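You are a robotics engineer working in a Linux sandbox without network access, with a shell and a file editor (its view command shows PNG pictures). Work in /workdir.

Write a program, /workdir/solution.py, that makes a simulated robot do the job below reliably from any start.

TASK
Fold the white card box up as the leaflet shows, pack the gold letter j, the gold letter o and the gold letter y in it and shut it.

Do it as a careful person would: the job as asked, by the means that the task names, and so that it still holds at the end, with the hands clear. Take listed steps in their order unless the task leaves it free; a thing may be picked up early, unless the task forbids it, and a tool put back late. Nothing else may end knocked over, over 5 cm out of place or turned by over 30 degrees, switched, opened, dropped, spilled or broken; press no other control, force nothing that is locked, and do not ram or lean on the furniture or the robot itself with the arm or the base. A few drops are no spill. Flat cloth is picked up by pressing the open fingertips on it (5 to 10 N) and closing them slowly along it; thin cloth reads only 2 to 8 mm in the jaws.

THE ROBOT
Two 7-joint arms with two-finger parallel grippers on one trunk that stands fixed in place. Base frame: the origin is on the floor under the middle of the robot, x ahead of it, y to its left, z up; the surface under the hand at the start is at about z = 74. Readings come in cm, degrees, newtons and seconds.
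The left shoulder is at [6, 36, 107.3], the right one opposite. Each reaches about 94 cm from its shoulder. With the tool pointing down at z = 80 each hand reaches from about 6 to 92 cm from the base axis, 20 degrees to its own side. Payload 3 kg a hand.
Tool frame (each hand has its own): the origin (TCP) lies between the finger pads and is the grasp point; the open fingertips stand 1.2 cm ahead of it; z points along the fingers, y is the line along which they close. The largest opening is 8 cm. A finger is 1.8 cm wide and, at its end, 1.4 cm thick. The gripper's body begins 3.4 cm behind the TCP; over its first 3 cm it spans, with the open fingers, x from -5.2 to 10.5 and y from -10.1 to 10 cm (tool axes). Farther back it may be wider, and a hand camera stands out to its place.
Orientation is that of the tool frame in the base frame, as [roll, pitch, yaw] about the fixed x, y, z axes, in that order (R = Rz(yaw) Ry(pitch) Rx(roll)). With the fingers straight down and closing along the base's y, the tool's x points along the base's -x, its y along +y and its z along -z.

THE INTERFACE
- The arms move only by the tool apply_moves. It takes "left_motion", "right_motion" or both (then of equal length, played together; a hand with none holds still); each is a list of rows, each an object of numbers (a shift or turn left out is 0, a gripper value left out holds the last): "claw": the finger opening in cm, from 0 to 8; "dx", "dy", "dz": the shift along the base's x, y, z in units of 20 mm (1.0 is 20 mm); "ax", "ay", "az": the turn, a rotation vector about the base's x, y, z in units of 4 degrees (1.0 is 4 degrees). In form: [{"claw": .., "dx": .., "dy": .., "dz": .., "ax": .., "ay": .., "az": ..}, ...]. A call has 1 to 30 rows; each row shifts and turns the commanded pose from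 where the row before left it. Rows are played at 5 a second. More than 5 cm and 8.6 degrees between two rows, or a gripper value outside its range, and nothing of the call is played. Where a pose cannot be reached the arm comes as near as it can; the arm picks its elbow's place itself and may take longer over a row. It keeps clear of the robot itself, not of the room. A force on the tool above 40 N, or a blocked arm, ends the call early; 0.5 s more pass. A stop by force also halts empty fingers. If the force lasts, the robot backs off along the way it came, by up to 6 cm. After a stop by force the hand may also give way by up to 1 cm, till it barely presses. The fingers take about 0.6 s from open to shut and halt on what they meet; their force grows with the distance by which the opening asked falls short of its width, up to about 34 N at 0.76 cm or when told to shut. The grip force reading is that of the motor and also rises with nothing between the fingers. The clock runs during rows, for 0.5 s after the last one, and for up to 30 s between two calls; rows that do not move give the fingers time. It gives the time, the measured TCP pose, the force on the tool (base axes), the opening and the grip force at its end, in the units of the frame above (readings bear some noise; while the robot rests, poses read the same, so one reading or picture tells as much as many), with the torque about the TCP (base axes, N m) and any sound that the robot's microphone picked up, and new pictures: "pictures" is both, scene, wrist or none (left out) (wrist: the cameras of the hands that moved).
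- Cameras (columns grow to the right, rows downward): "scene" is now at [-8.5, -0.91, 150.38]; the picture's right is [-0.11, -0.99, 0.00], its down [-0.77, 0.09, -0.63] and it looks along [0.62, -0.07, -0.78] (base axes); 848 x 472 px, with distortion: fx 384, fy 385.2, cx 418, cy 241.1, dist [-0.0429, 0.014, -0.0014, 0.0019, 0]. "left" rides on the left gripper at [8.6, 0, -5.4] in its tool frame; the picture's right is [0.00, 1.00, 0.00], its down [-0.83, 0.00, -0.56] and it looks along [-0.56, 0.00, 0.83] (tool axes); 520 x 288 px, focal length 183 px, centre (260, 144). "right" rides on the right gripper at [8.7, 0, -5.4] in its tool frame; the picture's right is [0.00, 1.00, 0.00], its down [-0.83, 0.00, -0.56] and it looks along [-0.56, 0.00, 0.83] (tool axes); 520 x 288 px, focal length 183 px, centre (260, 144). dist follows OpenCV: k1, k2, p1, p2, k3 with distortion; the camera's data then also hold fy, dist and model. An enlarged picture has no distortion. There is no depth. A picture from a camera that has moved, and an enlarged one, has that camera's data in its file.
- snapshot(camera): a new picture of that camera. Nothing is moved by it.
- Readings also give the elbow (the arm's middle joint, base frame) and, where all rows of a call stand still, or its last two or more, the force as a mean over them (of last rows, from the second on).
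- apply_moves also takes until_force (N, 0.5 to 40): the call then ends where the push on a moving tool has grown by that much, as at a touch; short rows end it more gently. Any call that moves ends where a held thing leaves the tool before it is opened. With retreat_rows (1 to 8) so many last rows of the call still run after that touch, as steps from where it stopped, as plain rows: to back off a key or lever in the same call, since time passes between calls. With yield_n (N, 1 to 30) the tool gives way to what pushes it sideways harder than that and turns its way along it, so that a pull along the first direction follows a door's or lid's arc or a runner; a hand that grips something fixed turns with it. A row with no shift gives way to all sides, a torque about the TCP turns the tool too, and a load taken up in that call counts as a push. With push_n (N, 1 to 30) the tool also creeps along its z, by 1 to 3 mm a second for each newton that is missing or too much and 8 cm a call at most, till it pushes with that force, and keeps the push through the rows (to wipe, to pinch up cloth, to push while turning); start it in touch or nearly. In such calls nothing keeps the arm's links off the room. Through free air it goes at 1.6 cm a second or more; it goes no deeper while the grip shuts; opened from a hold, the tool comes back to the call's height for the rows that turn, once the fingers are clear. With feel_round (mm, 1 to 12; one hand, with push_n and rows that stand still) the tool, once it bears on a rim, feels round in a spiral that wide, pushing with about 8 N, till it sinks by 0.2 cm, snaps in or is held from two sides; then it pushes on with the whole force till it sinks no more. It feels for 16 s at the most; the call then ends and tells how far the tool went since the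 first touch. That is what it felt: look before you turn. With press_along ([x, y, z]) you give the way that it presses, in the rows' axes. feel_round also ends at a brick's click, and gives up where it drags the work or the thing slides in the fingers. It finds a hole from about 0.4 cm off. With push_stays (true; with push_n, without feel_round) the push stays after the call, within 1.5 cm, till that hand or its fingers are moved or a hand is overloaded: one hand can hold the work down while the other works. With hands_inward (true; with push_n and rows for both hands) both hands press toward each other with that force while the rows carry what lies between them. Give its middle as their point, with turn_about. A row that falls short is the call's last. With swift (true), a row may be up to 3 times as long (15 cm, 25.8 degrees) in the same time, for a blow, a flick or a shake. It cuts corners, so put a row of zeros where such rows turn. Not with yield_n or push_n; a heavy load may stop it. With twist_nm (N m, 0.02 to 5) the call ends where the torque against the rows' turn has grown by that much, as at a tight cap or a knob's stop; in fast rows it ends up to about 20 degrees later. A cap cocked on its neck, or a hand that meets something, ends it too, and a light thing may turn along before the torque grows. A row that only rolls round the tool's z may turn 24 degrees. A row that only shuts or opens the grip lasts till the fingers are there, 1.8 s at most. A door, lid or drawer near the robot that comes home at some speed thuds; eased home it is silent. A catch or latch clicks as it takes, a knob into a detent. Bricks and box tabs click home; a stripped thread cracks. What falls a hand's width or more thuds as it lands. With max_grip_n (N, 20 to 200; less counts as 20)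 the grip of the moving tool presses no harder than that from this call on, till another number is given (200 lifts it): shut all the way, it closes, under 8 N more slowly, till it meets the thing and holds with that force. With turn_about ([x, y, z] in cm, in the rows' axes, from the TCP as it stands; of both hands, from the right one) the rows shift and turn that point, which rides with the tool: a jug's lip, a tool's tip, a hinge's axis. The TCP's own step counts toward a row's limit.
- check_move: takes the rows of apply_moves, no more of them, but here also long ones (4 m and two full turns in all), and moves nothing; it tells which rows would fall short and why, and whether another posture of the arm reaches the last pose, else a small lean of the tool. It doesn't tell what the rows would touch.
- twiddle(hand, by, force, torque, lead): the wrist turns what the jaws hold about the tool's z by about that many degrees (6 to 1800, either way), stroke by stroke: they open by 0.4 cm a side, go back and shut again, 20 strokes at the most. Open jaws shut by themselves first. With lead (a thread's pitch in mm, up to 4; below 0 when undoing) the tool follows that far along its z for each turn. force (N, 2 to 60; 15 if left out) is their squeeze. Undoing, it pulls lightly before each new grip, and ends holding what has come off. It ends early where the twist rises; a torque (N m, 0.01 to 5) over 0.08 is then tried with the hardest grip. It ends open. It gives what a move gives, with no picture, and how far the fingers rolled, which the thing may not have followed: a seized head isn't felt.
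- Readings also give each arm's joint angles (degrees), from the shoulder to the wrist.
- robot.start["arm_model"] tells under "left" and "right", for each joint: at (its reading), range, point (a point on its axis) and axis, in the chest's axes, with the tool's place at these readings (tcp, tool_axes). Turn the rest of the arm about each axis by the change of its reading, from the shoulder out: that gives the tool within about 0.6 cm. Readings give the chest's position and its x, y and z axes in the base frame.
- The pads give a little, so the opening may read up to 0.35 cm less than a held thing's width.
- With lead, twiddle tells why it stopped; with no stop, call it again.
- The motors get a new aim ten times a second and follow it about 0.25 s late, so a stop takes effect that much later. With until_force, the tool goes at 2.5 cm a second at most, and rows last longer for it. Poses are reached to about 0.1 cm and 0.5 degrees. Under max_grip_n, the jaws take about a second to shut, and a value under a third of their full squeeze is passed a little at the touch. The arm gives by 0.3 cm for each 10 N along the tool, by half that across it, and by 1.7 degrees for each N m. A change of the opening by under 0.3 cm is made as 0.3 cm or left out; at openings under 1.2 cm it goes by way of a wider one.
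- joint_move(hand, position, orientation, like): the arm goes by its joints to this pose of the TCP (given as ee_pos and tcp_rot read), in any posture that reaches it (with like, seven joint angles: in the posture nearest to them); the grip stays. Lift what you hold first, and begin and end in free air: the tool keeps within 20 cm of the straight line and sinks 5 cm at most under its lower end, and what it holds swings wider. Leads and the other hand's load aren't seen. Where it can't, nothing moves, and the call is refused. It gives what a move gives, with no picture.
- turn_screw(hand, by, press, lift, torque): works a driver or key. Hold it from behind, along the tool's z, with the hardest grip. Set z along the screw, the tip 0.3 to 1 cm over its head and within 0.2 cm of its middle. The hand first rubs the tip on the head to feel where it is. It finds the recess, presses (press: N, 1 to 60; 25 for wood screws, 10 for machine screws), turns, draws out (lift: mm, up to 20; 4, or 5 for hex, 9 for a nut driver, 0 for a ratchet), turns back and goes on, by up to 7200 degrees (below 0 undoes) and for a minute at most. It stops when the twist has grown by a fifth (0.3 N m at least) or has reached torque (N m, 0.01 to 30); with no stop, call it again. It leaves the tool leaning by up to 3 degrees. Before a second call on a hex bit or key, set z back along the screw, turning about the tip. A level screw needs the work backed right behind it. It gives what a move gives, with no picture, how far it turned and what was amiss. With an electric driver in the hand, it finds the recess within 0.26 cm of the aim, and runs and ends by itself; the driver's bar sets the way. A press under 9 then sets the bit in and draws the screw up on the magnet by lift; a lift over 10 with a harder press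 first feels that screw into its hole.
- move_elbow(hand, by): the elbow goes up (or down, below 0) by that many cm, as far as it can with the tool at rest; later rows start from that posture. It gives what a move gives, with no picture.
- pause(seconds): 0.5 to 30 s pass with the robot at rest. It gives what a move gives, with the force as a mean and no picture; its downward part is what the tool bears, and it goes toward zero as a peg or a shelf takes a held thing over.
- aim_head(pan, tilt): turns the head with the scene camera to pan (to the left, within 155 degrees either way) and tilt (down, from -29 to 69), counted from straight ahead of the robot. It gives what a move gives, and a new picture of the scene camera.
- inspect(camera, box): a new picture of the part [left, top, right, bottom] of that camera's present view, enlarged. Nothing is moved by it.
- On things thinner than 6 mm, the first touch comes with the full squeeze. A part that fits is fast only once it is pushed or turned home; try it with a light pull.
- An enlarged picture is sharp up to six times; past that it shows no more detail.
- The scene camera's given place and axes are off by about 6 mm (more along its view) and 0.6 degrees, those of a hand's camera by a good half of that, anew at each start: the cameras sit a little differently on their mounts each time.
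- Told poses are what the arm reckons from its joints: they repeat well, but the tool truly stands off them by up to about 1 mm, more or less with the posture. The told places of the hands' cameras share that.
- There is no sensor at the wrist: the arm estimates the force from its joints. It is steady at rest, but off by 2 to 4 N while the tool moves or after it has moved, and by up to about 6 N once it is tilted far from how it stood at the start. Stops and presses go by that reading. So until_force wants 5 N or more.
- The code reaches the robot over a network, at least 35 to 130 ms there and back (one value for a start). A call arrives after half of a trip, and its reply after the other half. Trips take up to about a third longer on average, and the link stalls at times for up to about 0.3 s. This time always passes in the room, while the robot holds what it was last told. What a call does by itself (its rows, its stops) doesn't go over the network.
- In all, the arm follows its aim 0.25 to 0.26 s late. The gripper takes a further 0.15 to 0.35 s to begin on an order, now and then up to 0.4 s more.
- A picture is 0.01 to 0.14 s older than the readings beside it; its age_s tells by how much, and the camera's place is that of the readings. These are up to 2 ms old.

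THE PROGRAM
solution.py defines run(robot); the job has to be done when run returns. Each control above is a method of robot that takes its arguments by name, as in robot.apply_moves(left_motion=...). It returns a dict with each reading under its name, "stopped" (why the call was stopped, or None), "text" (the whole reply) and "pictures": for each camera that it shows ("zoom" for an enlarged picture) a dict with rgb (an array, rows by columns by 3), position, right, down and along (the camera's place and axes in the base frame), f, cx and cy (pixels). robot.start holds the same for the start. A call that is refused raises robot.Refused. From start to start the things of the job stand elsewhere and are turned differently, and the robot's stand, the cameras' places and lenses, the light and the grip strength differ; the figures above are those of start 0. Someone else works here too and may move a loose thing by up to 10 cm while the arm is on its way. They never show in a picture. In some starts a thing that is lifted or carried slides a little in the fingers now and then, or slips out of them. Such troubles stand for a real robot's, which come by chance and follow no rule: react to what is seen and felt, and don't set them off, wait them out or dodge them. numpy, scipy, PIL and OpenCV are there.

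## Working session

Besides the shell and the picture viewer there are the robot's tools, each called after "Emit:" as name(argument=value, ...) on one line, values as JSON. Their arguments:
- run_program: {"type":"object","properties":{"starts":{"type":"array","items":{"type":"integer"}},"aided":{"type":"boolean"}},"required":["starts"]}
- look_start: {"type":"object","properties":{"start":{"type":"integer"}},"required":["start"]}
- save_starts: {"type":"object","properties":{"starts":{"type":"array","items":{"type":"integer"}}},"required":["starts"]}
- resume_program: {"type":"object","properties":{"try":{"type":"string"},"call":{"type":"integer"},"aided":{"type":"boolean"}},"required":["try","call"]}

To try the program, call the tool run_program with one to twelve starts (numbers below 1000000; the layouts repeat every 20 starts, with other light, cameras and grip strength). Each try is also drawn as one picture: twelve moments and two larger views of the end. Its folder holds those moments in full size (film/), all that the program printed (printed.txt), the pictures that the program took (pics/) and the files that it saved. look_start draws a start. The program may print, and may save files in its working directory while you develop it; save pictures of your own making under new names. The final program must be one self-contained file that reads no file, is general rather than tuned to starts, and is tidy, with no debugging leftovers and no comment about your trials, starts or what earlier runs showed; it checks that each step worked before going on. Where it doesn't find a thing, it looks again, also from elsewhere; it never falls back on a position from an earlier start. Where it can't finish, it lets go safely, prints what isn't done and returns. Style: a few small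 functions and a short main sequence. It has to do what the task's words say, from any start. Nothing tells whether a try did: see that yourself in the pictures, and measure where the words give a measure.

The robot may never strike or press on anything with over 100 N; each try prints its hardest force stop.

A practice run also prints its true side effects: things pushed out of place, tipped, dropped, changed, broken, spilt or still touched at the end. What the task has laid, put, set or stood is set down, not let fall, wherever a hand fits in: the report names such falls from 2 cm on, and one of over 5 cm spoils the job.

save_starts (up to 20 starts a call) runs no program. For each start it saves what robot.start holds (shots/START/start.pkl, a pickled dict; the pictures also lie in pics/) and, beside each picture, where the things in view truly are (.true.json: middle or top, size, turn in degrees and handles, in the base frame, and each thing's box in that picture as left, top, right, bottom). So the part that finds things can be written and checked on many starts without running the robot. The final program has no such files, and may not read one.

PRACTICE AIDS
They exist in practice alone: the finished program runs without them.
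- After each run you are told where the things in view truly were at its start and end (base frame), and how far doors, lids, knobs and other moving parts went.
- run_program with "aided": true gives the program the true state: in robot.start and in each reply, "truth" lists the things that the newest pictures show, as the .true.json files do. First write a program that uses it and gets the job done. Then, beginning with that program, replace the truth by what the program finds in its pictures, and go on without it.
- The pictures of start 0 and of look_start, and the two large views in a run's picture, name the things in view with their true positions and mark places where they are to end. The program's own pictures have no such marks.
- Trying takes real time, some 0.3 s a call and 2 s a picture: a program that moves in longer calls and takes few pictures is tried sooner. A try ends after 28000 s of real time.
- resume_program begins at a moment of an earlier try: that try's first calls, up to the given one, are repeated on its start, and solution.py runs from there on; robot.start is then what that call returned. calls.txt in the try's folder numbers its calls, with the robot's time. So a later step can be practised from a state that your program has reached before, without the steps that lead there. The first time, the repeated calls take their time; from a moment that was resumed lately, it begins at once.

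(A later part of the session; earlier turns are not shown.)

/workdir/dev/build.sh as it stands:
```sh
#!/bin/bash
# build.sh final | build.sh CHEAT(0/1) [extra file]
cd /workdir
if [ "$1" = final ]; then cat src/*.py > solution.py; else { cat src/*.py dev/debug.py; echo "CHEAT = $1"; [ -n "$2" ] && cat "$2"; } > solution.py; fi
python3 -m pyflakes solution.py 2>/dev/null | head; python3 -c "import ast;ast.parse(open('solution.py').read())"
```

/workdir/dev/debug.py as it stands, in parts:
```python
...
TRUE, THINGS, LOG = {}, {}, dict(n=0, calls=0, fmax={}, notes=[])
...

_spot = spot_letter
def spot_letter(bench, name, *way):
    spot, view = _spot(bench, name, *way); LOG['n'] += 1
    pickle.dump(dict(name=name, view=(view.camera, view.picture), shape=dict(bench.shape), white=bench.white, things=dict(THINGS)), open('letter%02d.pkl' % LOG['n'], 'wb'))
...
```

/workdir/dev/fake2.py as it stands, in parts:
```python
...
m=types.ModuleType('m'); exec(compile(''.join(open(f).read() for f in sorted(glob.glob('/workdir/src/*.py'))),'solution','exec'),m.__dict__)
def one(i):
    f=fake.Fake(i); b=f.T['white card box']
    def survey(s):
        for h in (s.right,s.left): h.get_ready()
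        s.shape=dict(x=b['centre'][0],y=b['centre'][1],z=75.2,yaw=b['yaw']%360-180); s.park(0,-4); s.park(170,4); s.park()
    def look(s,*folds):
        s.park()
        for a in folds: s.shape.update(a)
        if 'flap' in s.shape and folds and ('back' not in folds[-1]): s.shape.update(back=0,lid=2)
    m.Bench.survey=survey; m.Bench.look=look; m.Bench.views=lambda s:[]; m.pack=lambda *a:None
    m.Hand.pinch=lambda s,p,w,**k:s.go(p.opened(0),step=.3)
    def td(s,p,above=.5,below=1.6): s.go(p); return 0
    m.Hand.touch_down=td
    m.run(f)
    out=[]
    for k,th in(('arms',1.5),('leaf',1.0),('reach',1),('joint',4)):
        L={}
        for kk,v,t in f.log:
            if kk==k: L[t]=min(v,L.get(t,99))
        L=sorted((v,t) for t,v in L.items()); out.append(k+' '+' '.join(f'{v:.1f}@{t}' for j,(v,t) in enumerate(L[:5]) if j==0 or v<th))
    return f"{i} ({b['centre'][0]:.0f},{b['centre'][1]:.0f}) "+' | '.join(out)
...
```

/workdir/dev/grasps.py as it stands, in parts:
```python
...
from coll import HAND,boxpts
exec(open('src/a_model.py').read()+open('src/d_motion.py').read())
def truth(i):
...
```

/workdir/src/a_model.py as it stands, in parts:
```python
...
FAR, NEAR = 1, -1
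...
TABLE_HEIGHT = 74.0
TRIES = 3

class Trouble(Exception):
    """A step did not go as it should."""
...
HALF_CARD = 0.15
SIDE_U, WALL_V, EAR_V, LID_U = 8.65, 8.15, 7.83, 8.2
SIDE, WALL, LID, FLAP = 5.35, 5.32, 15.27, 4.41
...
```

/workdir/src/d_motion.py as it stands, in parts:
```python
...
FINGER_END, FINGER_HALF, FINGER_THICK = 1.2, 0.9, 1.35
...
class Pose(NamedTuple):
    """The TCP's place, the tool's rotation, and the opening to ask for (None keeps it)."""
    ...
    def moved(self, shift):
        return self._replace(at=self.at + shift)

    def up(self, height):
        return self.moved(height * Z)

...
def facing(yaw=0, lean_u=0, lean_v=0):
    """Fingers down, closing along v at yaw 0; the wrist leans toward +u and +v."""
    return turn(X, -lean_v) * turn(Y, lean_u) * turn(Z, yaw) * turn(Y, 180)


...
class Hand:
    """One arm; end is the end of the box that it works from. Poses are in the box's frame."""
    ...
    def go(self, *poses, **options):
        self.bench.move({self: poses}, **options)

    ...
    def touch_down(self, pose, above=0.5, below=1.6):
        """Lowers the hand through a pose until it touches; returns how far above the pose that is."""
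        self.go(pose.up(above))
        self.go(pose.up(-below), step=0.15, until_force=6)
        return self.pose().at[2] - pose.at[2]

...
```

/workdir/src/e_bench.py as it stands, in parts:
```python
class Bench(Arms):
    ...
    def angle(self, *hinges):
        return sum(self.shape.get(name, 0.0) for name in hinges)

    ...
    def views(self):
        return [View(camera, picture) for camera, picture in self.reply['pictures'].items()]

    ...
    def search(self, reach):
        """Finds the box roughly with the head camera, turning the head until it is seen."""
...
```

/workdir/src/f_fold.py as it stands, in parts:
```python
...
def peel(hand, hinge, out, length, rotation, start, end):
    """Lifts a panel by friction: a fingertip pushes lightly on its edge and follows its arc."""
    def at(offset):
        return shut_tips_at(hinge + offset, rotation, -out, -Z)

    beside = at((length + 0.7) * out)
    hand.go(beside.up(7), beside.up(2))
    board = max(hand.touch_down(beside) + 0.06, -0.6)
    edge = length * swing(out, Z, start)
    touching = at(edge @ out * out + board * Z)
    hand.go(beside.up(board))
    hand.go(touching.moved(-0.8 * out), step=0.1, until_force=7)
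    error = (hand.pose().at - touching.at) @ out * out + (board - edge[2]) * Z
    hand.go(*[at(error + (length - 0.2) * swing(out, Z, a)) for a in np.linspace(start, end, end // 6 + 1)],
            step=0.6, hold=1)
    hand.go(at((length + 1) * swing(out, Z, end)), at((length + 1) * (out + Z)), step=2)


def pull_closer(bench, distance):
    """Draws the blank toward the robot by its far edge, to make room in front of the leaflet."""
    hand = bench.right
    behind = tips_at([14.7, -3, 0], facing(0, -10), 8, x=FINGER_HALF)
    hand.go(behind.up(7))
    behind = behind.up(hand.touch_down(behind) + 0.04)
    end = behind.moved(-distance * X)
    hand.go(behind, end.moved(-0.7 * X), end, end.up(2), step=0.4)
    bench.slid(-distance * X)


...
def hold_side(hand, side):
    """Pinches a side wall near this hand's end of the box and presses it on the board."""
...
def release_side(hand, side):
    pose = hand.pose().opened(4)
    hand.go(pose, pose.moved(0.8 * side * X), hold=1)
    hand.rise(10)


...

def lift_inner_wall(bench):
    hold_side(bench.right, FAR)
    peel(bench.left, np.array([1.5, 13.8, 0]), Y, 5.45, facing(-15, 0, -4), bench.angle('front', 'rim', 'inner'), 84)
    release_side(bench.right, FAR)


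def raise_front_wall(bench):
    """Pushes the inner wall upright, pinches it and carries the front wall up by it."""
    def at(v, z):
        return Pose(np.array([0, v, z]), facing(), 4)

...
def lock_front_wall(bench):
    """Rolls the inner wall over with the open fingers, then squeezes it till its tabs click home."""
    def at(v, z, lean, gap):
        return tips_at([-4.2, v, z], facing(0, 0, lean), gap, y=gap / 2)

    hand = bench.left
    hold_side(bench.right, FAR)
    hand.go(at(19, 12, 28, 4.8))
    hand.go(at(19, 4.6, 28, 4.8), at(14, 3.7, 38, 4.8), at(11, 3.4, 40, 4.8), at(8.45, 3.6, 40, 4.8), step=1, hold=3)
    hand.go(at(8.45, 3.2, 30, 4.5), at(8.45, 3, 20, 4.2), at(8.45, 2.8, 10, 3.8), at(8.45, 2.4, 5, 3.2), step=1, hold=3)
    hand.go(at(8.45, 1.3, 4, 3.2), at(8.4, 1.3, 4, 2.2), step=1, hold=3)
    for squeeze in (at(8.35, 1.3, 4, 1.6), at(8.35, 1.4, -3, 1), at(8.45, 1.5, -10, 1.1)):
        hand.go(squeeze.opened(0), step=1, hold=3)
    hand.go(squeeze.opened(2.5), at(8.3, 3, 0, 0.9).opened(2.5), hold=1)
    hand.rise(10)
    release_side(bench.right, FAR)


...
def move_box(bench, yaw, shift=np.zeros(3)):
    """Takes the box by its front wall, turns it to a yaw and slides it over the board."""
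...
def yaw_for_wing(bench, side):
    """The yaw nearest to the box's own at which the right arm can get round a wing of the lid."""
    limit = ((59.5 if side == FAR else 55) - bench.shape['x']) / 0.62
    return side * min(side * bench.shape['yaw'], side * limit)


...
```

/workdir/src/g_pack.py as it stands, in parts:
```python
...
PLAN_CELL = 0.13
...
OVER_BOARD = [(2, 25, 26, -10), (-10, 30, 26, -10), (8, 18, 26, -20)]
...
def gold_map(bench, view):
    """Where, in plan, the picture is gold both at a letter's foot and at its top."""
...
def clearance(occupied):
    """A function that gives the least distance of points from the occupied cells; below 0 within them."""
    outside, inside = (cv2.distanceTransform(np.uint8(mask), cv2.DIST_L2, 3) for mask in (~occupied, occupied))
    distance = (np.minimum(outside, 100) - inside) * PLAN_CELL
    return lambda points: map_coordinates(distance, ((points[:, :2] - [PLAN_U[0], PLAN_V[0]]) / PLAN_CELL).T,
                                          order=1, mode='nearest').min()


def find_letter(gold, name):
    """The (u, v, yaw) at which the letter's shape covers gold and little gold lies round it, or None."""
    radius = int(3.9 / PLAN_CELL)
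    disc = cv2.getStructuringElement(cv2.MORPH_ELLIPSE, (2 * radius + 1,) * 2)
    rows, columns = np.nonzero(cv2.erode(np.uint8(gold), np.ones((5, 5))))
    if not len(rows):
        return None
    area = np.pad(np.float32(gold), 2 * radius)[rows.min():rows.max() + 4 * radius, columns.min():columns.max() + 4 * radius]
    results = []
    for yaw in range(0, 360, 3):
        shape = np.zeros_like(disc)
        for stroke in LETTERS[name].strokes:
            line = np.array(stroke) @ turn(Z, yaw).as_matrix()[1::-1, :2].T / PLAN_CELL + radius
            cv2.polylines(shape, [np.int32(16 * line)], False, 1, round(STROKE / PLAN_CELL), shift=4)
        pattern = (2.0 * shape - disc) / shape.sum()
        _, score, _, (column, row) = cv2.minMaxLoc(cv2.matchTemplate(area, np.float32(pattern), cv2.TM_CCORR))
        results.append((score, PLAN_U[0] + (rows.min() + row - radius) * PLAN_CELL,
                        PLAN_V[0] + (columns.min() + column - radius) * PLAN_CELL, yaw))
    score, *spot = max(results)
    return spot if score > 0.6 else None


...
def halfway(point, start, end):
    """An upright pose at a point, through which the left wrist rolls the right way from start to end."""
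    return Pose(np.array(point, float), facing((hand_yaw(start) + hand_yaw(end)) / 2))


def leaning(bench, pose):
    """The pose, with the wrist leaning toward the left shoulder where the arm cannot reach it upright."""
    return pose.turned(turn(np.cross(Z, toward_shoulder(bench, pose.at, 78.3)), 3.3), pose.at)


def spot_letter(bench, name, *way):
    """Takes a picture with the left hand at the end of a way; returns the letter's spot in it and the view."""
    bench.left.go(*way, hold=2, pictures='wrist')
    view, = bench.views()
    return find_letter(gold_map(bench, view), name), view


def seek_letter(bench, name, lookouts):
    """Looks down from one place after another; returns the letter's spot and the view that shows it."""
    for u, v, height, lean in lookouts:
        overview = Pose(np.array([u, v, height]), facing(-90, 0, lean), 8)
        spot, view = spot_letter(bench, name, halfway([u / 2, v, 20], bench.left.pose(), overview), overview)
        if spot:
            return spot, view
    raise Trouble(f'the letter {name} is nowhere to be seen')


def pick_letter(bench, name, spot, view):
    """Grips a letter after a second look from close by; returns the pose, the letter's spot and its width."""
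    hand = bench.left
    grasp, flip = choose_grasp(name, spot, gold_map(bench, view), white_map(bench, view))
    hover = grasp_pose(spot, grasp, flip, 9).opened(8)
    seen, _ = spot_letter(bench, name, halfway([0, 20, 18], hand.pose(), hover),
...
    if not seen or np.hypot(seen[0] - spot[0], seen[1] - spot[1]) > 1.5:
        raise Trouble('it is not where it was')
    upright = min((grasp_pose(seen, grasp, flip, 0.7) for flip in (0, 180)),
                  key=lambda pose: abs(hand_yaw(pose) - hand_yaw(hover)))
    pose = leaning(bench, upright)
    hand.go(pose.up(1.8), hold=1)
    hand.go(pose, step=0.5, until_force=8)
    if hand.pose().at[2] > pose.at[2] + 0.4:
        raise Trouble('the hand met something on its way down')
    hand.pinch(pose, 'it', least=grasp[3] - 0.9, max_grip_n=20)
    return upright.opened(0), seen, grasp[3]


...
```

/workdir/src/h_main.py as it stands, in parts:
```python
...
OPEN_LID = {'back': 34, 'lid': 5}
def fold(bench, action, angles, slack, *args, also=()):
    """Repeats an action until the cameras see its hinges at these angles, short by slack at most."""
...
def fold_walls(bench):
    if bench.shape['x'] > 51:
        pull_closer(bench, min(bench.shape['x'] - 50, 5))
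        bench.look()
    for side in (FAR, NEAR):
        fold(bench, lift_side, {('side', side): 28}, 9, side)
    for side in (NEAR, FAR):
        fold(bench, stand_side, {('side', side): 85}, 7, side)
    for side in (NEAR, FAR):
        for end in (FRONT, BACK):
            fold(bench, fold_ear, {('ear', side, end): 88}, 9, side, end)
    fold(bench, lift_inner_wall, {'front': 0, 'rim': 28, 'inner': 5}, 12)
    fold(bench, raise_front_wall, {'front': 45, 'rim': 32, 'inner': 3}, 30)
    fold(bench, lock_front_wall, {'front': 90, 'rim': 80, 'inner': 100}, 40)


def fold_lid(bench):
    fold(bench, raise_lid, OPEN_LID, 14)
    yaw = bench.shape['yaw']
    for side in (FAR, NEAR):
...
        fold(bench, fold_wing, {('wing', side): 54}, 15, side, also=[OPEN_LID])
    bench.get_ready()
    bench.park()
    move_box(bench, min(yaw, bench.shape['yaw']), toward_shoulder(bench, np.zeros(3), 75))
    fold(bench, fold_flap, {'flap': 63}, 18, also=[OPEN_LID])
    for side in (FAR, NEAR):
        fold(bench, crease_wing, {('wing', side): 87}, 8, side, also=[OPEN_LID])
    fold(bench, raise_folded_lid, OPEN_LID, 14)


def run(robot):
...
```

```bash
cd /workdir
sed -n 8,26p runs/063_start12/trace.txt | cut -c1-130; echo; grep -n "peel" runs/063_start20/trace.txt | cut -c1-120 | sed -n '1,14p;22,50p'
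```

```text
14 pin:514 l [ 35.09 -12.26  77.41] F[ 1  2 -1] g8.0 q[-16  74  66 123 -97  42  18]
15 pin:514 l [ 35.15 -12.3   76.99] F[0 2 0] g8.0 q[-15  75  65 123 -97  42  18]
16 pin:515 l [ 35.15 -12.31  76.94] F[ 0  7 23] g8.0 q[-15  74  65 123 -97  41  18]
17 peel:524 r [ 58.87 -14.39  78.56] F[ 0 -1  0] g0.0 q[-35  54  57 119 -74  46  54]
18 peel:525 r [ 58.83 -14.4   77.14] F[0 0 2] g0.0 q[-34  55  55 118 -75  45  55]
19 peel:525 r [ 58.77 -14.36  76.95] F[-1  0  2] g0.0 q[-33  55  54 118 -76  44  55]
20 peel:528 r [ 58.94 -14.39  77.02] F[-2  1  1] g0.0 q[-34  55  55 118 -75  44  55]
21 peel:529 r [ 57.51 -14.48  77.03] F[ 1  0 -1] g0.0 q[-34  54  55 120 -76  43  56]
22 peel:531 r [ 54.79 -14.43  81.46] F[ 2 -1 -1] g0.0 q[-40  48  61 128 -72  44  56]
23 peel:533 r [ 59.29 -14.47  82.81] F[-1 -1  0] g0.0 q[-38  50  61 120 -68  47  50]
24 park:455 l [ 35.11 -12.35  86.1 ] F[0 1 1] g8.0 q[-21  68  76 128 -86  46  15]
25 park:455 r [ 59.31 -14.49  87.12] F[0 0 0] g0.0 q[-41  46  66 121 -62  49  47]
26 park:456 l [43.17 -3.43 97.18] F[-1  0  0] g8.0 q[-36  61  92 126 -64  67  -3] r [ 43.18 -42.42 100.09] F[ 1  0 -2] g7.98 q[-11
27 pin:513 l [ 35.12 -12.38  83.89] F[1 1 0] g8.0 q[-19  69  73 127 -88  45  17]
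28 pin:514 l [ 35.09 -12.41  77.32] F[1 3 0] g8.0 q[-15  73  65 123 -96  41  19]
29 pin:514 l [ 35.13 -12.37  76.97] F[0 2 2] g8.0 q[-15  73  64 123 -97  41  19]
30 pin:515 l [ 35.14 -12.38  76.93] F[-1  7 27] g8.0 q[-14  73  64 123 -97  41  20]
31 peel:524 r [ 59.04 -14.29  78.5 ] F[ 2 -1  0] g0.0 q[-34  53  55 119 -72  44  53]
32 peel:525 r [ 58.98 -14.3   77.01] F[ 0 -1  3] g0.0 q[-33  54  54 118 -74  43  54]

17:23 peel:524 r [67.22 -9.42 78.47] F[0 1 0] g0.0 q[-29  74  66  97 -81  63  51]
18:24 peel:525 r [67.27 -9.47 76.95] F[1 1 4] g0.0 q[-28  74  64  96 -82  61  52]
19:25 peel:525 r [67.25 -9.51 76.54] F[1 1 1] g0.0 q[-28  75  64  96 -82  61  52]
20:26 peel:528 r [67.26 -9.38 76.59] F[0 0 2] g0.0 q[-28  75  64  96 -82  61  52]
21:27 peel:529 r [66.52 -9.44 76.61] F[ 4  1 -1] g0.0 q[-28  74  64  98 -82  60  53]
22:28 peel:531 r [63.71 -9.25 81.08] F[0 2 1] g0.0 q[-33  69  68 105 -80  62  54]
23:29 peel:533 r [67.53 -9.45 82.79] F[-1  0  1] g0.0 q[-30  69  68  98 -76  64  49]
31:37 peel:524 r [67.15 -9.58 78.45] F[0 1 1] g0.0 q[-29  72  65  97 -79  62  50]
32:38 peel:525 r [67.11 -9.6  76.92] F[-2  0  3] g0.0 q[-28  73  63  96 -80  60  51]
33:39 peel:525 r [67.09 -9.59 76.51] F[ 1 -2  1] g0.0 q[-28  73  63  96 -80  60  51]
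34:40 peel:528 r [67.21 -9.59 76.58] F[ 0 -1  0] g0.0 q[-28  73  63  96 -81  60  52]
35:41 peel:529 r [66.5  -9.58 76.61] F[ 4 -2  1] g0.0 q[-28  72  62  98 -81  59  53]
36:42 peel:531 r [64.14 -9.5  79.51] F[ 7 -1  2] g0.0 q[-31  68  65 104 -79  59  54]
37:43 peel:533 r [67.54 -9.58 82.68] F[1 1 0] g0.0 q[-30  68  67  98 -76  62  49]
123:135 peel:524 l [53.81  8.97 78.54] F[3 3 2] g0.0 q[-30  56  60 119 -70  54  57]
124:136 peel:525 l [53.84  8.94 77.06] F[2 2 1] g0.0 q[-28  57  58 118 -71  53  57]
125:137 peel:525 l [53.77  8.95 76.5 ] F[3 0 0] g0.0 q[-28  57  57 118 -71  53  58]
126:138 peel:528 l [53.95  8.96 76.53] F[ 2 -1  1] g0.0 q[-27  57  57 118 -71  54  57]
127:139 peel:529 l [53.87  8.65 76.52] F[1 0 2] g0.0 q[-27  57  57 117 -71  54  57]
128:140 peel:531 l [53.81  3.73 81.6 ] F[3 1 0] g0.0 q[-24  55  62 115 -65  58  58]
129:141 peel:533 l [53.93  9.25 82.88] F[1 1 0] g0.0 q[-33  52  65 121 -65  56  54]
138:150 peel:524 l [53.83  9.12 78.41] F[ 2  0 -1] g0.0 q[-29  55  60 119 -69  54  57]
139:151 peel:525 l [53.86  9.08 78.  ] F[2 2 2] g0.0 q[-29  56  59 119 -70  53  57]
150:162 peel:524 l [53.76  9.01 78.34] F[2 0 0] g0.0 q[-29  55  59 119 -69  54  57]
151:163 peel:525 l [53.7   8.91 77.47] F[-1  1 17] g0.0 q[-28  56  58 119 -69  53  57]
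152:164 peel:525 l [53.71  8.9  77.58] F[1 2 6] g0.0 q[-28  56  58 119 -69  53  57]
153:165 peel:528 l [53.76  9.01 77.61] F[1 0 5] g0.0 q[-28  55  58 119 -70  53  58]
154:166 peel:529 l [53.8   8.68 77.66] F[3 0 6] g0.0 q[-27  55  58 118 -69  53  58]
155:167 peel:531 l [53.69  3.87 82.68] F[2 2 2] g0.0 q[-24  53  63 115 -63  58  58]
156:168 peel:533 l [53.71  9.29 82.95] F[2 2 1] g0.0 q[-33  50  64 121 -64  56  54]
```

View /workdir/runs/063_start12/film.png

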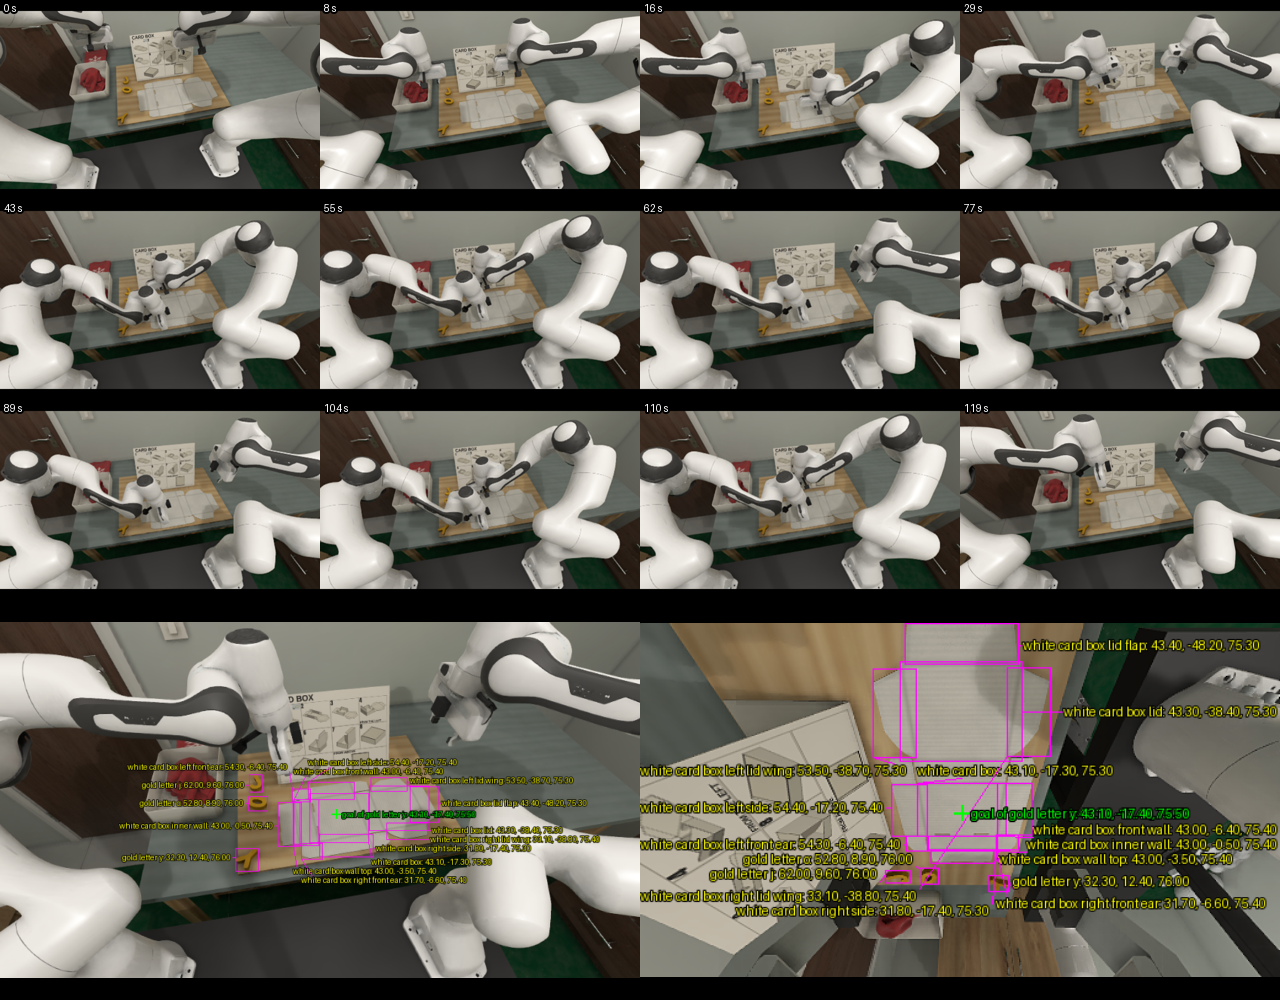

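```bash
cd /workdir; for r in 060_start0 063_start10 063_start20; do echo $r; grep "peel" runs/$r/trace.txt | awk '{n++; t=$2; if(t!=p){k++}; p=t; print}' | python3 -c "
import sys,re
L=[l for l in sys.stdin]
tags=sorted({l.split()[1] for l in L})
for i,l in enumerate(L):
    if l.split()[1]==tags[3]:
        f=lambda l:[float(x) for x in re.search(r'\[([^\]]*)\]',l)[1].split()]
        F=lambda l:re.search(r'F(\[[^\]]*\])',l)[1]
        a,b=f(L[i-1]),f(l); print(' ',l.split()[2],'z',a[2],'travel %.2f'%((a[0]-b[0])**2+(a[1]-b[1])**2)**.5,F(L[i-1]),F(l),F(L[i+1]))
"; done; grep -n "lock_front" runs/063_start10/trace.txt | cut -c1-120; grep "lock_front" runs/060_start0/trace.txt | cut -c1-120; head -c 700 runs/063_start10/printed.txt
```

```text
060_start0
  r z 76.67 travel 0.89 [0 1 2] [ 3  1 -1] [ 3 -1  2]
  r z 75.96 travel 0.66 [0 2 0] [-3  1  2] [-6  0  3]
  l z 76.54 travel 0.89 [-1 -1 -2] [ 0  1 -1] [-3  4  9]
063_start10
  r z 76.59 travel 0.81 [0 1 0] [ 3  2 -1] [ 1  1 -2]
  r z 75.9 travel 0.80 [ 1 -1 -2] [-2  0 -1] [-5 -1  0]
  l z 76.6 travel 0.76 [-1 -1  0] [ 0  1 -1] [-2  4 11]
063_start20
  r z 76.59 travel 0.74 [0 0 2] [ 4  1 -1] [0 2 1]
  r z 76.58 travel 0.71 [ 0 -1  0] [ 4 -2  1] [ 7 -1  2]
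  r z 75.79 travel 0.87 [ 0 -1  2] [-3  2  1] [-6 -1  4]
  l z 76.53 travel 0.32 [ 2 -1  1] [1 0 2] [3 1 0]
  l z 77.61 travel 0.33 [1 0 5] [3 0 6] [2 2 2]
137:149 lock_front_wall:643 l [57.33 -4.02 89.49] F[ 0 -4  0] g4.78 q[-24  50  60 116 -42  24  64]
138:150 lock_front_wall:644 l [ 58.73 -14.05  83.2 ] F[-6 -2 37] g4.49 q[ -7  65  51 101 -47  10  65]
139:151 lock_front_wall:645 l [ 58.91 -14.09  83.36] F[ 2 -5  7] g4.75 q[ -6  64  50 101 -46  11  65]
150:165 lock_front_wall:643 l [57.4  -6.66 89.37] F[ 1 -4  1] g4.8 q[-27  67  71 110 -69  38  83]
151:166 lock_front_wall:644 l [ 59.13 -16.58  81.36] F[-1 -6  2] g4.81 q[-11  81  62  92 -76  23  83]
152:167 lock_front_wall:645 l [ 59.27 -17.11  79.41] F[ 3 -3  2] g3.25 q[  8  76  59  72 -64  62  80]
153:168 lock_front_wall:645 l [ 59.26 -17.    79.04] F[ 1 -3  6] g3.22 q[  7  76  59  72 -64  61  80]
154:169 lock_front_wall:646 l [ 59.2  -16.6   77.75] F[ 1 -4  2] g2.39 q[  8  76  58  72 -64  61  80]
155:170 lock_front_wall:648 l [ 59.2  -16.32  77.77] F[ 2 -4  2] g2.08 q[  7  76  58  73 -64  60  80]
156:171 lock_front_wall:648 l [ 59.13 -16.02  78.  ] F[-3  4  8] g0.92 q[ 12  76  56  67 -62  69  78]
157:172 lock_front_wall:648 l [ 59.15 -16.1   77.93] F[-5  7  8] g1.07 q[ 17  77  54  59 -60  76  77]
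158:173 lock_front_wall:649 l [ 59.12 -15.97  79.24] F[-1 -2  0] g2.54 q[  9  74  57  72 -61  64  79]
159:174 lock_front_wall:650 l [ 59.08 -15.95  83.22] F[-2 -2  0] g2.54 q[  7  70  58  75 -59  65  79]
146 lock_front_wall:602 l [48.11  5.36 89.5 ] F[0 0 0] g4.76 q[-51  52  74 138 -58  27  65]
147 lock_front_wall:603 l [48.19 -4.73 81.43] F[-1  1  2] g4.79 q[-26  64  54 124 -73   7  77]
148 lock_front_wall:604 l [48.18 -5.21 79.26] F[-2 -3  4] g3.1 q[-10  53  54 116 -62  42  81]
149 lock_front_wall:605 l [48.18 -4.72 77.69] F[-1 -3  2] g2.41 q[ -9  54  52 115 -62  42  81]
150 lock_front_wall:607 l [48.19 -4.41 77.79] F[-1 -1  5] g1.8 q[-10  54  52 116 -62  41  82]
151 lock_front_wall:607 l [48.19 -4.17 77.85] F[-2  2  6] g0.92 q[ -6  52  51 113 -60  48  82]
152 lock_front_wall:607 l [48.16 -4.23 77.81] F[-3  2  5] g1.1 q[ -3  53  51 109 -59  56  82]
153 lock_front_wall:608 l [48.14 -4.15 79.18] F[-1 -1 -1] g2.45 q[ -9  52  53 114 -59  47  80]
154 lock_front_wall:609 l [48.17 -4.1  85.15] F[-1 -1 -1] g2.45 q[-14  46  60 116 -54  51  78]
12 t34 survey z75.17 a255  mv 0.5,1.5,-0 err 0.00 0.06 0.1  search -0.3,-1.5,0 search -0.4,-1.5,0
18 t50 look a224  mv 0.2,-0.1,-0 err -0.07 0.03 -0.1 
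32 t77 lift_side a230 sF=19 mv 0.1,-0.1,0 err -0.09 -0.01 0.1  park:455 left   row 4 (row 4: the arm would meet the other arm; short by 1.3 cm and 0.0 degrees)
47 t106 lift_side a257 sN=28 mv 0.0,0.1,-0 err 0.01 0.04 -0.0 
58 t136 stand_side a232 sN=84 mv 0.5,-0.1,1 err 0.03 0.01 0.2  rF12@stand_side:570
69 t166 stand_side a214 sF=84 mv -0.1,-0.1,-0 err -0.02 0.01 -0.4  rF13@stand_side:570
81 t194 fold_ear a225 eNf=88 mv 0.0,-0.0,0 err -0.02 0.03 -0.5 
93 t222 fold_ear a254 eNb=88 mv 0.0,-0.1,1 err -0.08 0.03 -0.2 
105 t250 fold_ear a262 eFf=
```

```bash
cd /workdir; ls runs/063_start10/ runs/063_start10/film | tr '\n' ' '; cat dev/vis.py dev/mont.py; sed -n 146,160p runs/063_start10/calls.txt | cut -c1-150
```

```text
runs/063_start10/: calls.txt film film.png look03.pkl look04.pkl look05.pkl look06.pkl look07.pkl look08.pkl look09.pkl look10.pkl look11.pkl look12.pkl look13.pkl look14.pkl look16.pkl look17.pkl look18.pkl look19.pkl look20.pkl pics printed.txt search01.pkl search02.pkl search15.pkl solution.py trace.txt  runs/063_start10/film: 00_0s.png 01_22s.png 02_52s.png 03_80s.png 04_106s.png 05_136s.png 06_170s.png 07_213s.png 08_269s.png 09_335s.png 10_418s.png 11_497s.png import pickle,glob,sys,time,json
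exec(''.join(open(f).read() for f in sorted(glob.glob('/workdir/src/*.py'))))
def short(k): return k if isinstance(k, str) else k[0][0] + ('F' if k[1] > 0 else 'N') + ('' if len(k) < 3 else 'f' if k[2] > 0 else 'b')
def load(run,n):
    d=pickle.load(open(glob.glob(f'/workdir/runs/{run}*/look{n:02d}.pkl')[0],'rb')); d['views']=[View(*v) for v in d['views']]; return d
def overlay(view,shape,k=3,half=(24,24),span=.25,mid=(0,-7,2)):
    im=cv2.resize(view.picture['rgb'][...,::-1],None,fx=k,fy=k,interpolation=cv2.INTER_CUBIC)
    px=view.pixels(rims(view,placements(shape))[0],shape); found,across,vis,ok=match_edges(view,shape,span)
    for p,f,v,o in zip(px,found,vis,ok):
        if v: cv2.circle(im,tuple(np.round((p+.5)*k-.5).astype(int)),1,(0,200,0) if o else (0,0,255),-1)
    x0=int(np.clip(np.median(px[:,0])-110,0,300)); y0=int(np.clip(px[:,1].min()-8,0,88))
    return im[y0*k:(y0+200)*k,x0*k:(x0+220)*k]
if __name__=='__main__':
    ims=[]
    for n in sys.argv[3:]:
        d=load(sys.argv[1],int(n)); sh={**d['shape'],**d['true']} if sys.argv[2]=='t' else d['shape']
        ims.append(np.vstack([overlay(v,sh,2) for v in d['views'][-2:]]))
    cv2.imwrite('/tmp/m.png',np.hstack(ims))
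import sys,cv2,numpy as np,glob
# mont.py run cols scale [first last | list]
run=sorted(glob.glob(f'/workdir/runs/{sys.argv[1]}*'))[0]; cols=int(sys.argv[2]); sc=float(sys.argv[3])
fs=[f for f in sorted(glob.glob(run+'/pics/*.png')) if '000_' not in f.split('/')[-1]]
if len(sys.argv)>4:
    sel=sys.argv[4]
    if sel=='film': fs=sorted(glob.glob(run+'/film/*.png'))
    elif sel[0].isalpha(): fs=[f for f in fs if sel in f.split('/')[-1]]
    else:
        ids=[]
        for t in sel.split(','):
            a=t.split('-'); ids+=list(range(int(a[0]),int(a[-1])+1))
        fs=[f for f in fs if int(f.split('/')[-1][:3]) in ids]
W,H=int(848*sc),int(475*sc); ims=[]
for f in fs:
    im=cv2.imread(f); k=min(W/im.shape[1],H/im.shape[0]); im=cv2.resize(im,None,fx=k,fy=k,interpolation=cv2.INTER_AREA)[:H,:W]
    o=np.zeros((H,W,3),'u1'); o[:im.shape[0],:im.shape[1]]=im; cv2.putText(o,f.split('/')[-1][:-4],(3,14),0,.45,(0,255,255),1); ims.append(o)
ims+=[np.zeros((H,W,3),'u1')]*(-len(ims)%cols)
cv2.imwrite('/tmp/m.png',np.vstack([np.hstack(ims[i:i+cols]) for i in range(0,len(ims),cols)])); print(len(fs))
146 342.6 s apply_moves
147 344.5 s apply_moves
148 346.3 s apply_moves
149 349.9 s apply_moves
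150 354.9 s apply_moves
151 355.7 s apply_moves
152 356.9 s apply_moves
153 358.0 s apply_moves
154 360.0 s apply_moves
155 361.2 s apply_moves
156 362.1 s apply_moves
157 365.5 s apply_moves
158 370.1 s joint_move
159 372.8 s joint_move
160 373.8 s aim_head
```

```bash
cd /workdir; python3 - <<'E'
def sub(f,a,b):
    s=open(f).read(); assert s.count(a)==1,(f,a,s.count(a)); open(f,'w').write(s.replace(a,b))
F='src/f_fold.py'
sub(F,'''    hand.go(beside.up(7), beside.up(2))
    board = max(hand.touch_down(beside) + 0.06, -0.6)
''','''    hand.go(beside.up(7))
    board = max(hand.touch_down(beside, above=2) + 0.06, -0.6)
    if board > 0.35:
        raise Trouble('something is in the way beside the edge')
''')
sub(F,'''    hand.go(touching.moved(-0.8 * out), step=0.1, until_force=7)
    error = (hand.pose().at - touching.at) @ out * out + (board - edge[2]) * Z
''','''    for force in (7, 5):
        hand.go(touching.moved(-0.8 * out), step=0.1, until_force=force)
        early = (hand.pose().at - touching.at) @ out
        if early < 0.22:
            break
    error = early * out + (board - edge[2]) * Z
''')
sub(F,"facing(0, -10), 8, x=FINGER_HALF)","facing(0, -17), 8, x=FINGER_HALF)")
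sub(F,'''def lift_inner_wall(bench):
    hold_side(bench.right, FAR)
    peel(bench.left, np.array([1.5, 13.8, 0]), Y, 5.45, facing(-15, 0, -4), bench.angle('front', 'rim', 'inner'), 84)
    release_side(bench.right, FAR)
''','''def lift_inner_wall(bench):
    """Peels the inner wall up, at a place where no letter lies in the fingers' way."""
    from_gold = clearance(gold_map(bench, overlook(bench, *OVER_BOARD[0])))
    u = max((1.5, -1.5, 4.8, -4.8),
            key=lambda u: min(from_gold(np.array([(u + du, v) for du in (-1, 1) for v in (20, 21.5, 23)])), 1.5))
    side, length = int(np.sign(u)), 5.8 if abs(u) > TAB_U else 5.45
    hold_side(bench.right, side)
    peel(bench.left, np.array([u, 13.8, 0]), Y, length, facing(-15, 0, -4), bench.angle('front', 'rim', 'inner'), 84)
    release_side(bench.right, side)
''')
sub(F,"hand.go(at(19, 12, 28, 4.8))\n    hand.go(at(19, 4.6, 28, 4.8), at(14","hand.go(at(22.5, 12, 28, 4.8), at(22.5, 4.6, 28, 4.8))\n    hand.go(at(19, 4.6, 28, 4.8), at(14")
sub('src/a_model.py',"SIDE_U, WALL_V, EAR_V, LID_U = 8.65, 8.15, 7.83, 8.2","SIDE_U, WALL_V, EAR_V, LID_U, TAB_U = 8.65, 8.15, 7.83, 8.2, 3.0")
sub('src/a_model.py',"TRIES = 3","TRIES = 4")
H='src/h_main.py'
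sub(H,'''    if bench.shape['x'] > 51:
        pull_closer(bench, min(bench.shape['x'] - 50, 5))
        bench.look()
''','''    pull_closer(bench, np.clip(bench.shape['x'] - 50, 2, 5))
    bench.look()
''')
sub(H,'''    fold(bench, raise_lid, OPEN_LID, 14)
    yaw = bench.shape['yaw']
    for side in (FAR, NEAR):
        move_box(bench, yaw_for_wing(bench, side))
        fold(bench, fold_wing, {('wing', side): 54}, 15, side, also=[OPEN_LID])
''','''    move_box(bench, yaw_for_wing(bench, FAR))
    yaw = bench.shape['yaw']
    fold(bench, raise_lid, OPEN_LID, 14)
    for side in (FAR, NEAR):
        move_box(bench, yaw_for_wing(bench, side))
        fold(bench, fold_wing, {('wing', side): 54}, 15, side, also=[OPEN_LID])
''')
G='src/g_pack.py'
s=open(G).read(); i=s.index("def spot_letter"); j=s.index("def pick_letter")
s=s[:i]+'''def picture_from(bench, *way):
    """The left hand's view at the end of a way."""
    bench.left.go(*way, hold=2, pictures='wrist')
    return bench.views()[0]


def overlook(bench, u, v, height, lean):
    pose = Pose(np.array([u, v, height]), facing(-90, 0, lean), 8)
    return picture_from(bench, halfway([u / 2, v, 20], bench.left.pose(), pose), pose)


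def seek_letter(bench, name, lookouts):
    """Looks down from one place after another; returns the letter's spot and the view that shows it."""
    for lookout in lookouts:
        view = overlook(bench, *lookout)
        spot = find_letter(bench, view, name)
        if spot:
            return spot, view
    raise Trouble(f'the letter {name} is nowhere to be seen')


'''+s[j:]
open(G,'w').write(s)
sub(G,'''    seen, _ = spot_letter(bench, name, halfway([0, 20, 18], hand.pose(), hover),
                          hover._replace(at=np.array([min(hover.at[0], 3), hover.at[1], 14])), leaning(bench, hover))
''','''    view = picture_from(bench, halfway([0, 20, 18], hand.pose(), hover),
                        hover._replace(at=np.array([min(hover.at[0], 3), hover.at[1], 14])), leaning(bench, hover))
    seen = find_letter(bench, view, name)
''')
sub(G,"def find_letter(gold, name):","def find_letter(bench, view, name):")
sub(G,"    radius = int(3.9 / PLAN_CELL)\n","    gold = gold_map(bench, view)\n    radius = int(3.9 / PLAN_CELL)\n")
D='dev/debug.py'
sub(D,'''_spot = spot_letter
def spot_letter(bench, name, *way):
    spot, view = _spot(bench, name, *way); LOG['n'] += 1''','''_spot = find_letter
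def find_letter(bench, view, name):
    spot = _spot(bench, view, name); LOG['n'] += 1''')
sub(D,"    return spot, view","    return spot")
sub('dev/fake2.py',"m.pack=lambda *a:None","m.pack=lambda *a:None; m.picture_from=lambda b,*w:b.left.go(*w); m.gold_map=lambda *a:np.zeros((9,9),bool); m.clearance=lambda g:lambda p:-abs(p[:,0].mean()-(1.5,-1.5,4.8,-4.8)[i%4])")
sub('dev/fake2.py',"    m.run(f)","    go=m.Hand.go\n    m.run(f)")
E
python3 dev/fake2.py 12 6 15 9 10 3 13 18
```

```text
12 (43,-17) arms 0.2@lock_front_wallhh 1.4@parkhh | leaf 1.2@pull_closerr | reach 16.0@fold_earl | joint -9.3@lock_front_walll7 -0.1@fold_wingr2 1.7@fold_earr4 2.0@stand_sider4 3.1@parkr4
6 (45,-11) arms 0.2@lock_front_wallhh 1.4@parkhh | leaf 1.2@pull_closerr | reach 17.9@fold_earl | joint -1.1@shut_lidr2 2.9@parkr2
15 (47,-6) arms 0.2@lock_front_wallhh 1.4@parkhh | leaf 1.2@pull_closerr | reach 15.2@lift_sider | joint 8.8@crease_wingr4
9 (51,-11) arms 0.2@lock_front_wallhh 1.4@parkhh | leaf 1.0@pull_closerr | reach 13.4@fold_earl | joint 5.7@raise_folded_lidl2
10 (68,-20) arms 0.2@lock_front_wallhh 1.1@parkha 1.4@parkhh | leaf 1.1@pull_closerr | reach 1.0@fold_earl | joint -1.4@raise_folded_lidl2 -1.4@shut_lidl2 1.9@parkl2
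3 (63,-24) arms 0.2@lock_front_wallhh 1.4@parkhh | leaf 1.1@pull_closerr | reach 1.7@fold_wingr | joint 1.7@fold_wingr2
13 (61,-21) arms 0.2@lock_front_wallhh 1.4@parkhh | leaf 1.1@pull_closerr | reach 3.4@fold_earl | joint -0.7@raise_folded_lidl2 -0.7@shut_lidl2 2.6@parkl2
18 (48,-16) arms 0.2@lock_front_wallhh 1.4@parkhh | leaf 2.1@pull_closerr | reach 13.8@fold_earl | joint 1.9@fold_wingr2
```

```bash
cd /workdir; sed -i "s/np.clip(bench.shape\['x'\] - 50, 2, 5)/np.clip(bench.shape['x'] - 49, 1.5, 5)/" src/h_main.py; cat >> dev/debug.py <<'E'

def print(*a, file=None, **k):
    text = ' '.join(map(str, a))
    if file: file.write(text + '\n'); return
    with open('log.txt', 'a') as o: o.write(text + '\n')
    if text.startswith('Not fin'): sys.stdout.write(text[:90] + '\n')
E
cat > dev/log.py <<'E'
# log.py RUN [all|start..]: compact view of the logs; ordinary looks are reduced to their angles
import sys,glob,re
for d in sorted(glob.glob(f'/workdir/runs/{sys.argv[1]}_*'),key=lambda d:int(re.findall(r'start(\d+)',d)[0])):
    st=re.findall(r'start(\d+)',d)[0]
    sel=[a for a in sys.argv[2:] if a.isdigit()]
    if sel and st not in sel: continue
    out=[]
    try: L=open(d+'/log.txt').read().splitlines()
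    except OSError: print(st,'no log'); continue
    if 'all' in sys.argv: print(st,*L,sep='\n'); continue
    for l in L:
        l=re.sub(r'\S+ stopped in row \d+ \((\w)\w+ hand\): the held thing.{0,22}','',l); l=re.sub(r'heard: ?',' ',l)
        l=re.sub(r'(\w+:\d+) (l|r)\w+ +row \d+ \(row \d+: (?:the arm )?([^;]*); short by ([\d.]+) cm and ([\d.]+) degrees\)?',r'[\1 \2 \3 \4/\5]',l)
        l=re.sub(r'stopped in row.*?passed its( limit at \d+ N)?( \(the readings.*one)?',r'STOP\1',l); l=re.sub(r'(rim|inner):-?\d+/-?\d+','',l)
        m=re.match(r'(\d+) t(\d+) (\w+)( z\S+)? a\d+ (.*?) ?mv (\S+),(\S+),(\S+) err (\S+) (\S+) (\S+)(.*)',l)
        if m:
            s='/'.join(re.findall(r'=(-?\d+)',m[5])) or m[3][:4]+(m[4] or '')
            if m[3]!='survey' and (max(abs(float(m[6])),abs(float(m[7])))>.7 or abs(float(m[8]))>2): s+=f'(mv {m[6]},{m[7]},{m[8]})'
            if max(abs(float(m[9])),abs(float(m[10])))>.25 or abs(float(m[11]))>1: s+=f'(ERR {m[9]},{m[10]},{m[11]})'
            rest=m[12] if m[3]!='survey' else re.sub(r'search \S+','',m[12])
            rest=re.sub(r'[lr]F1\d@\S+','',rest); rest=re.sub(r'\b\w+:(-?\d+)/(-?\d+)',lambda x:x[0] if abs(int(x[1])-int(x[2]))>(14 if 'flap' in x[0] else 9) else '',rest)
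            rest=re.sub(r'lock_front_wall:\d+ +click.*?(?=\[|$| [lr]F)','C ',rest); rest=' '.join(rest.split())
            out.append(s+(f' <{m[1]} {m[3][:9]} {rest}>' if rest.strip('C ') else rest.strip()))
        else: out.append('{'+' '.join(l.split())+'}')
    print(f'== {st}:',*out)
E
dev/build.sh 0
```

```text
(no output)
```

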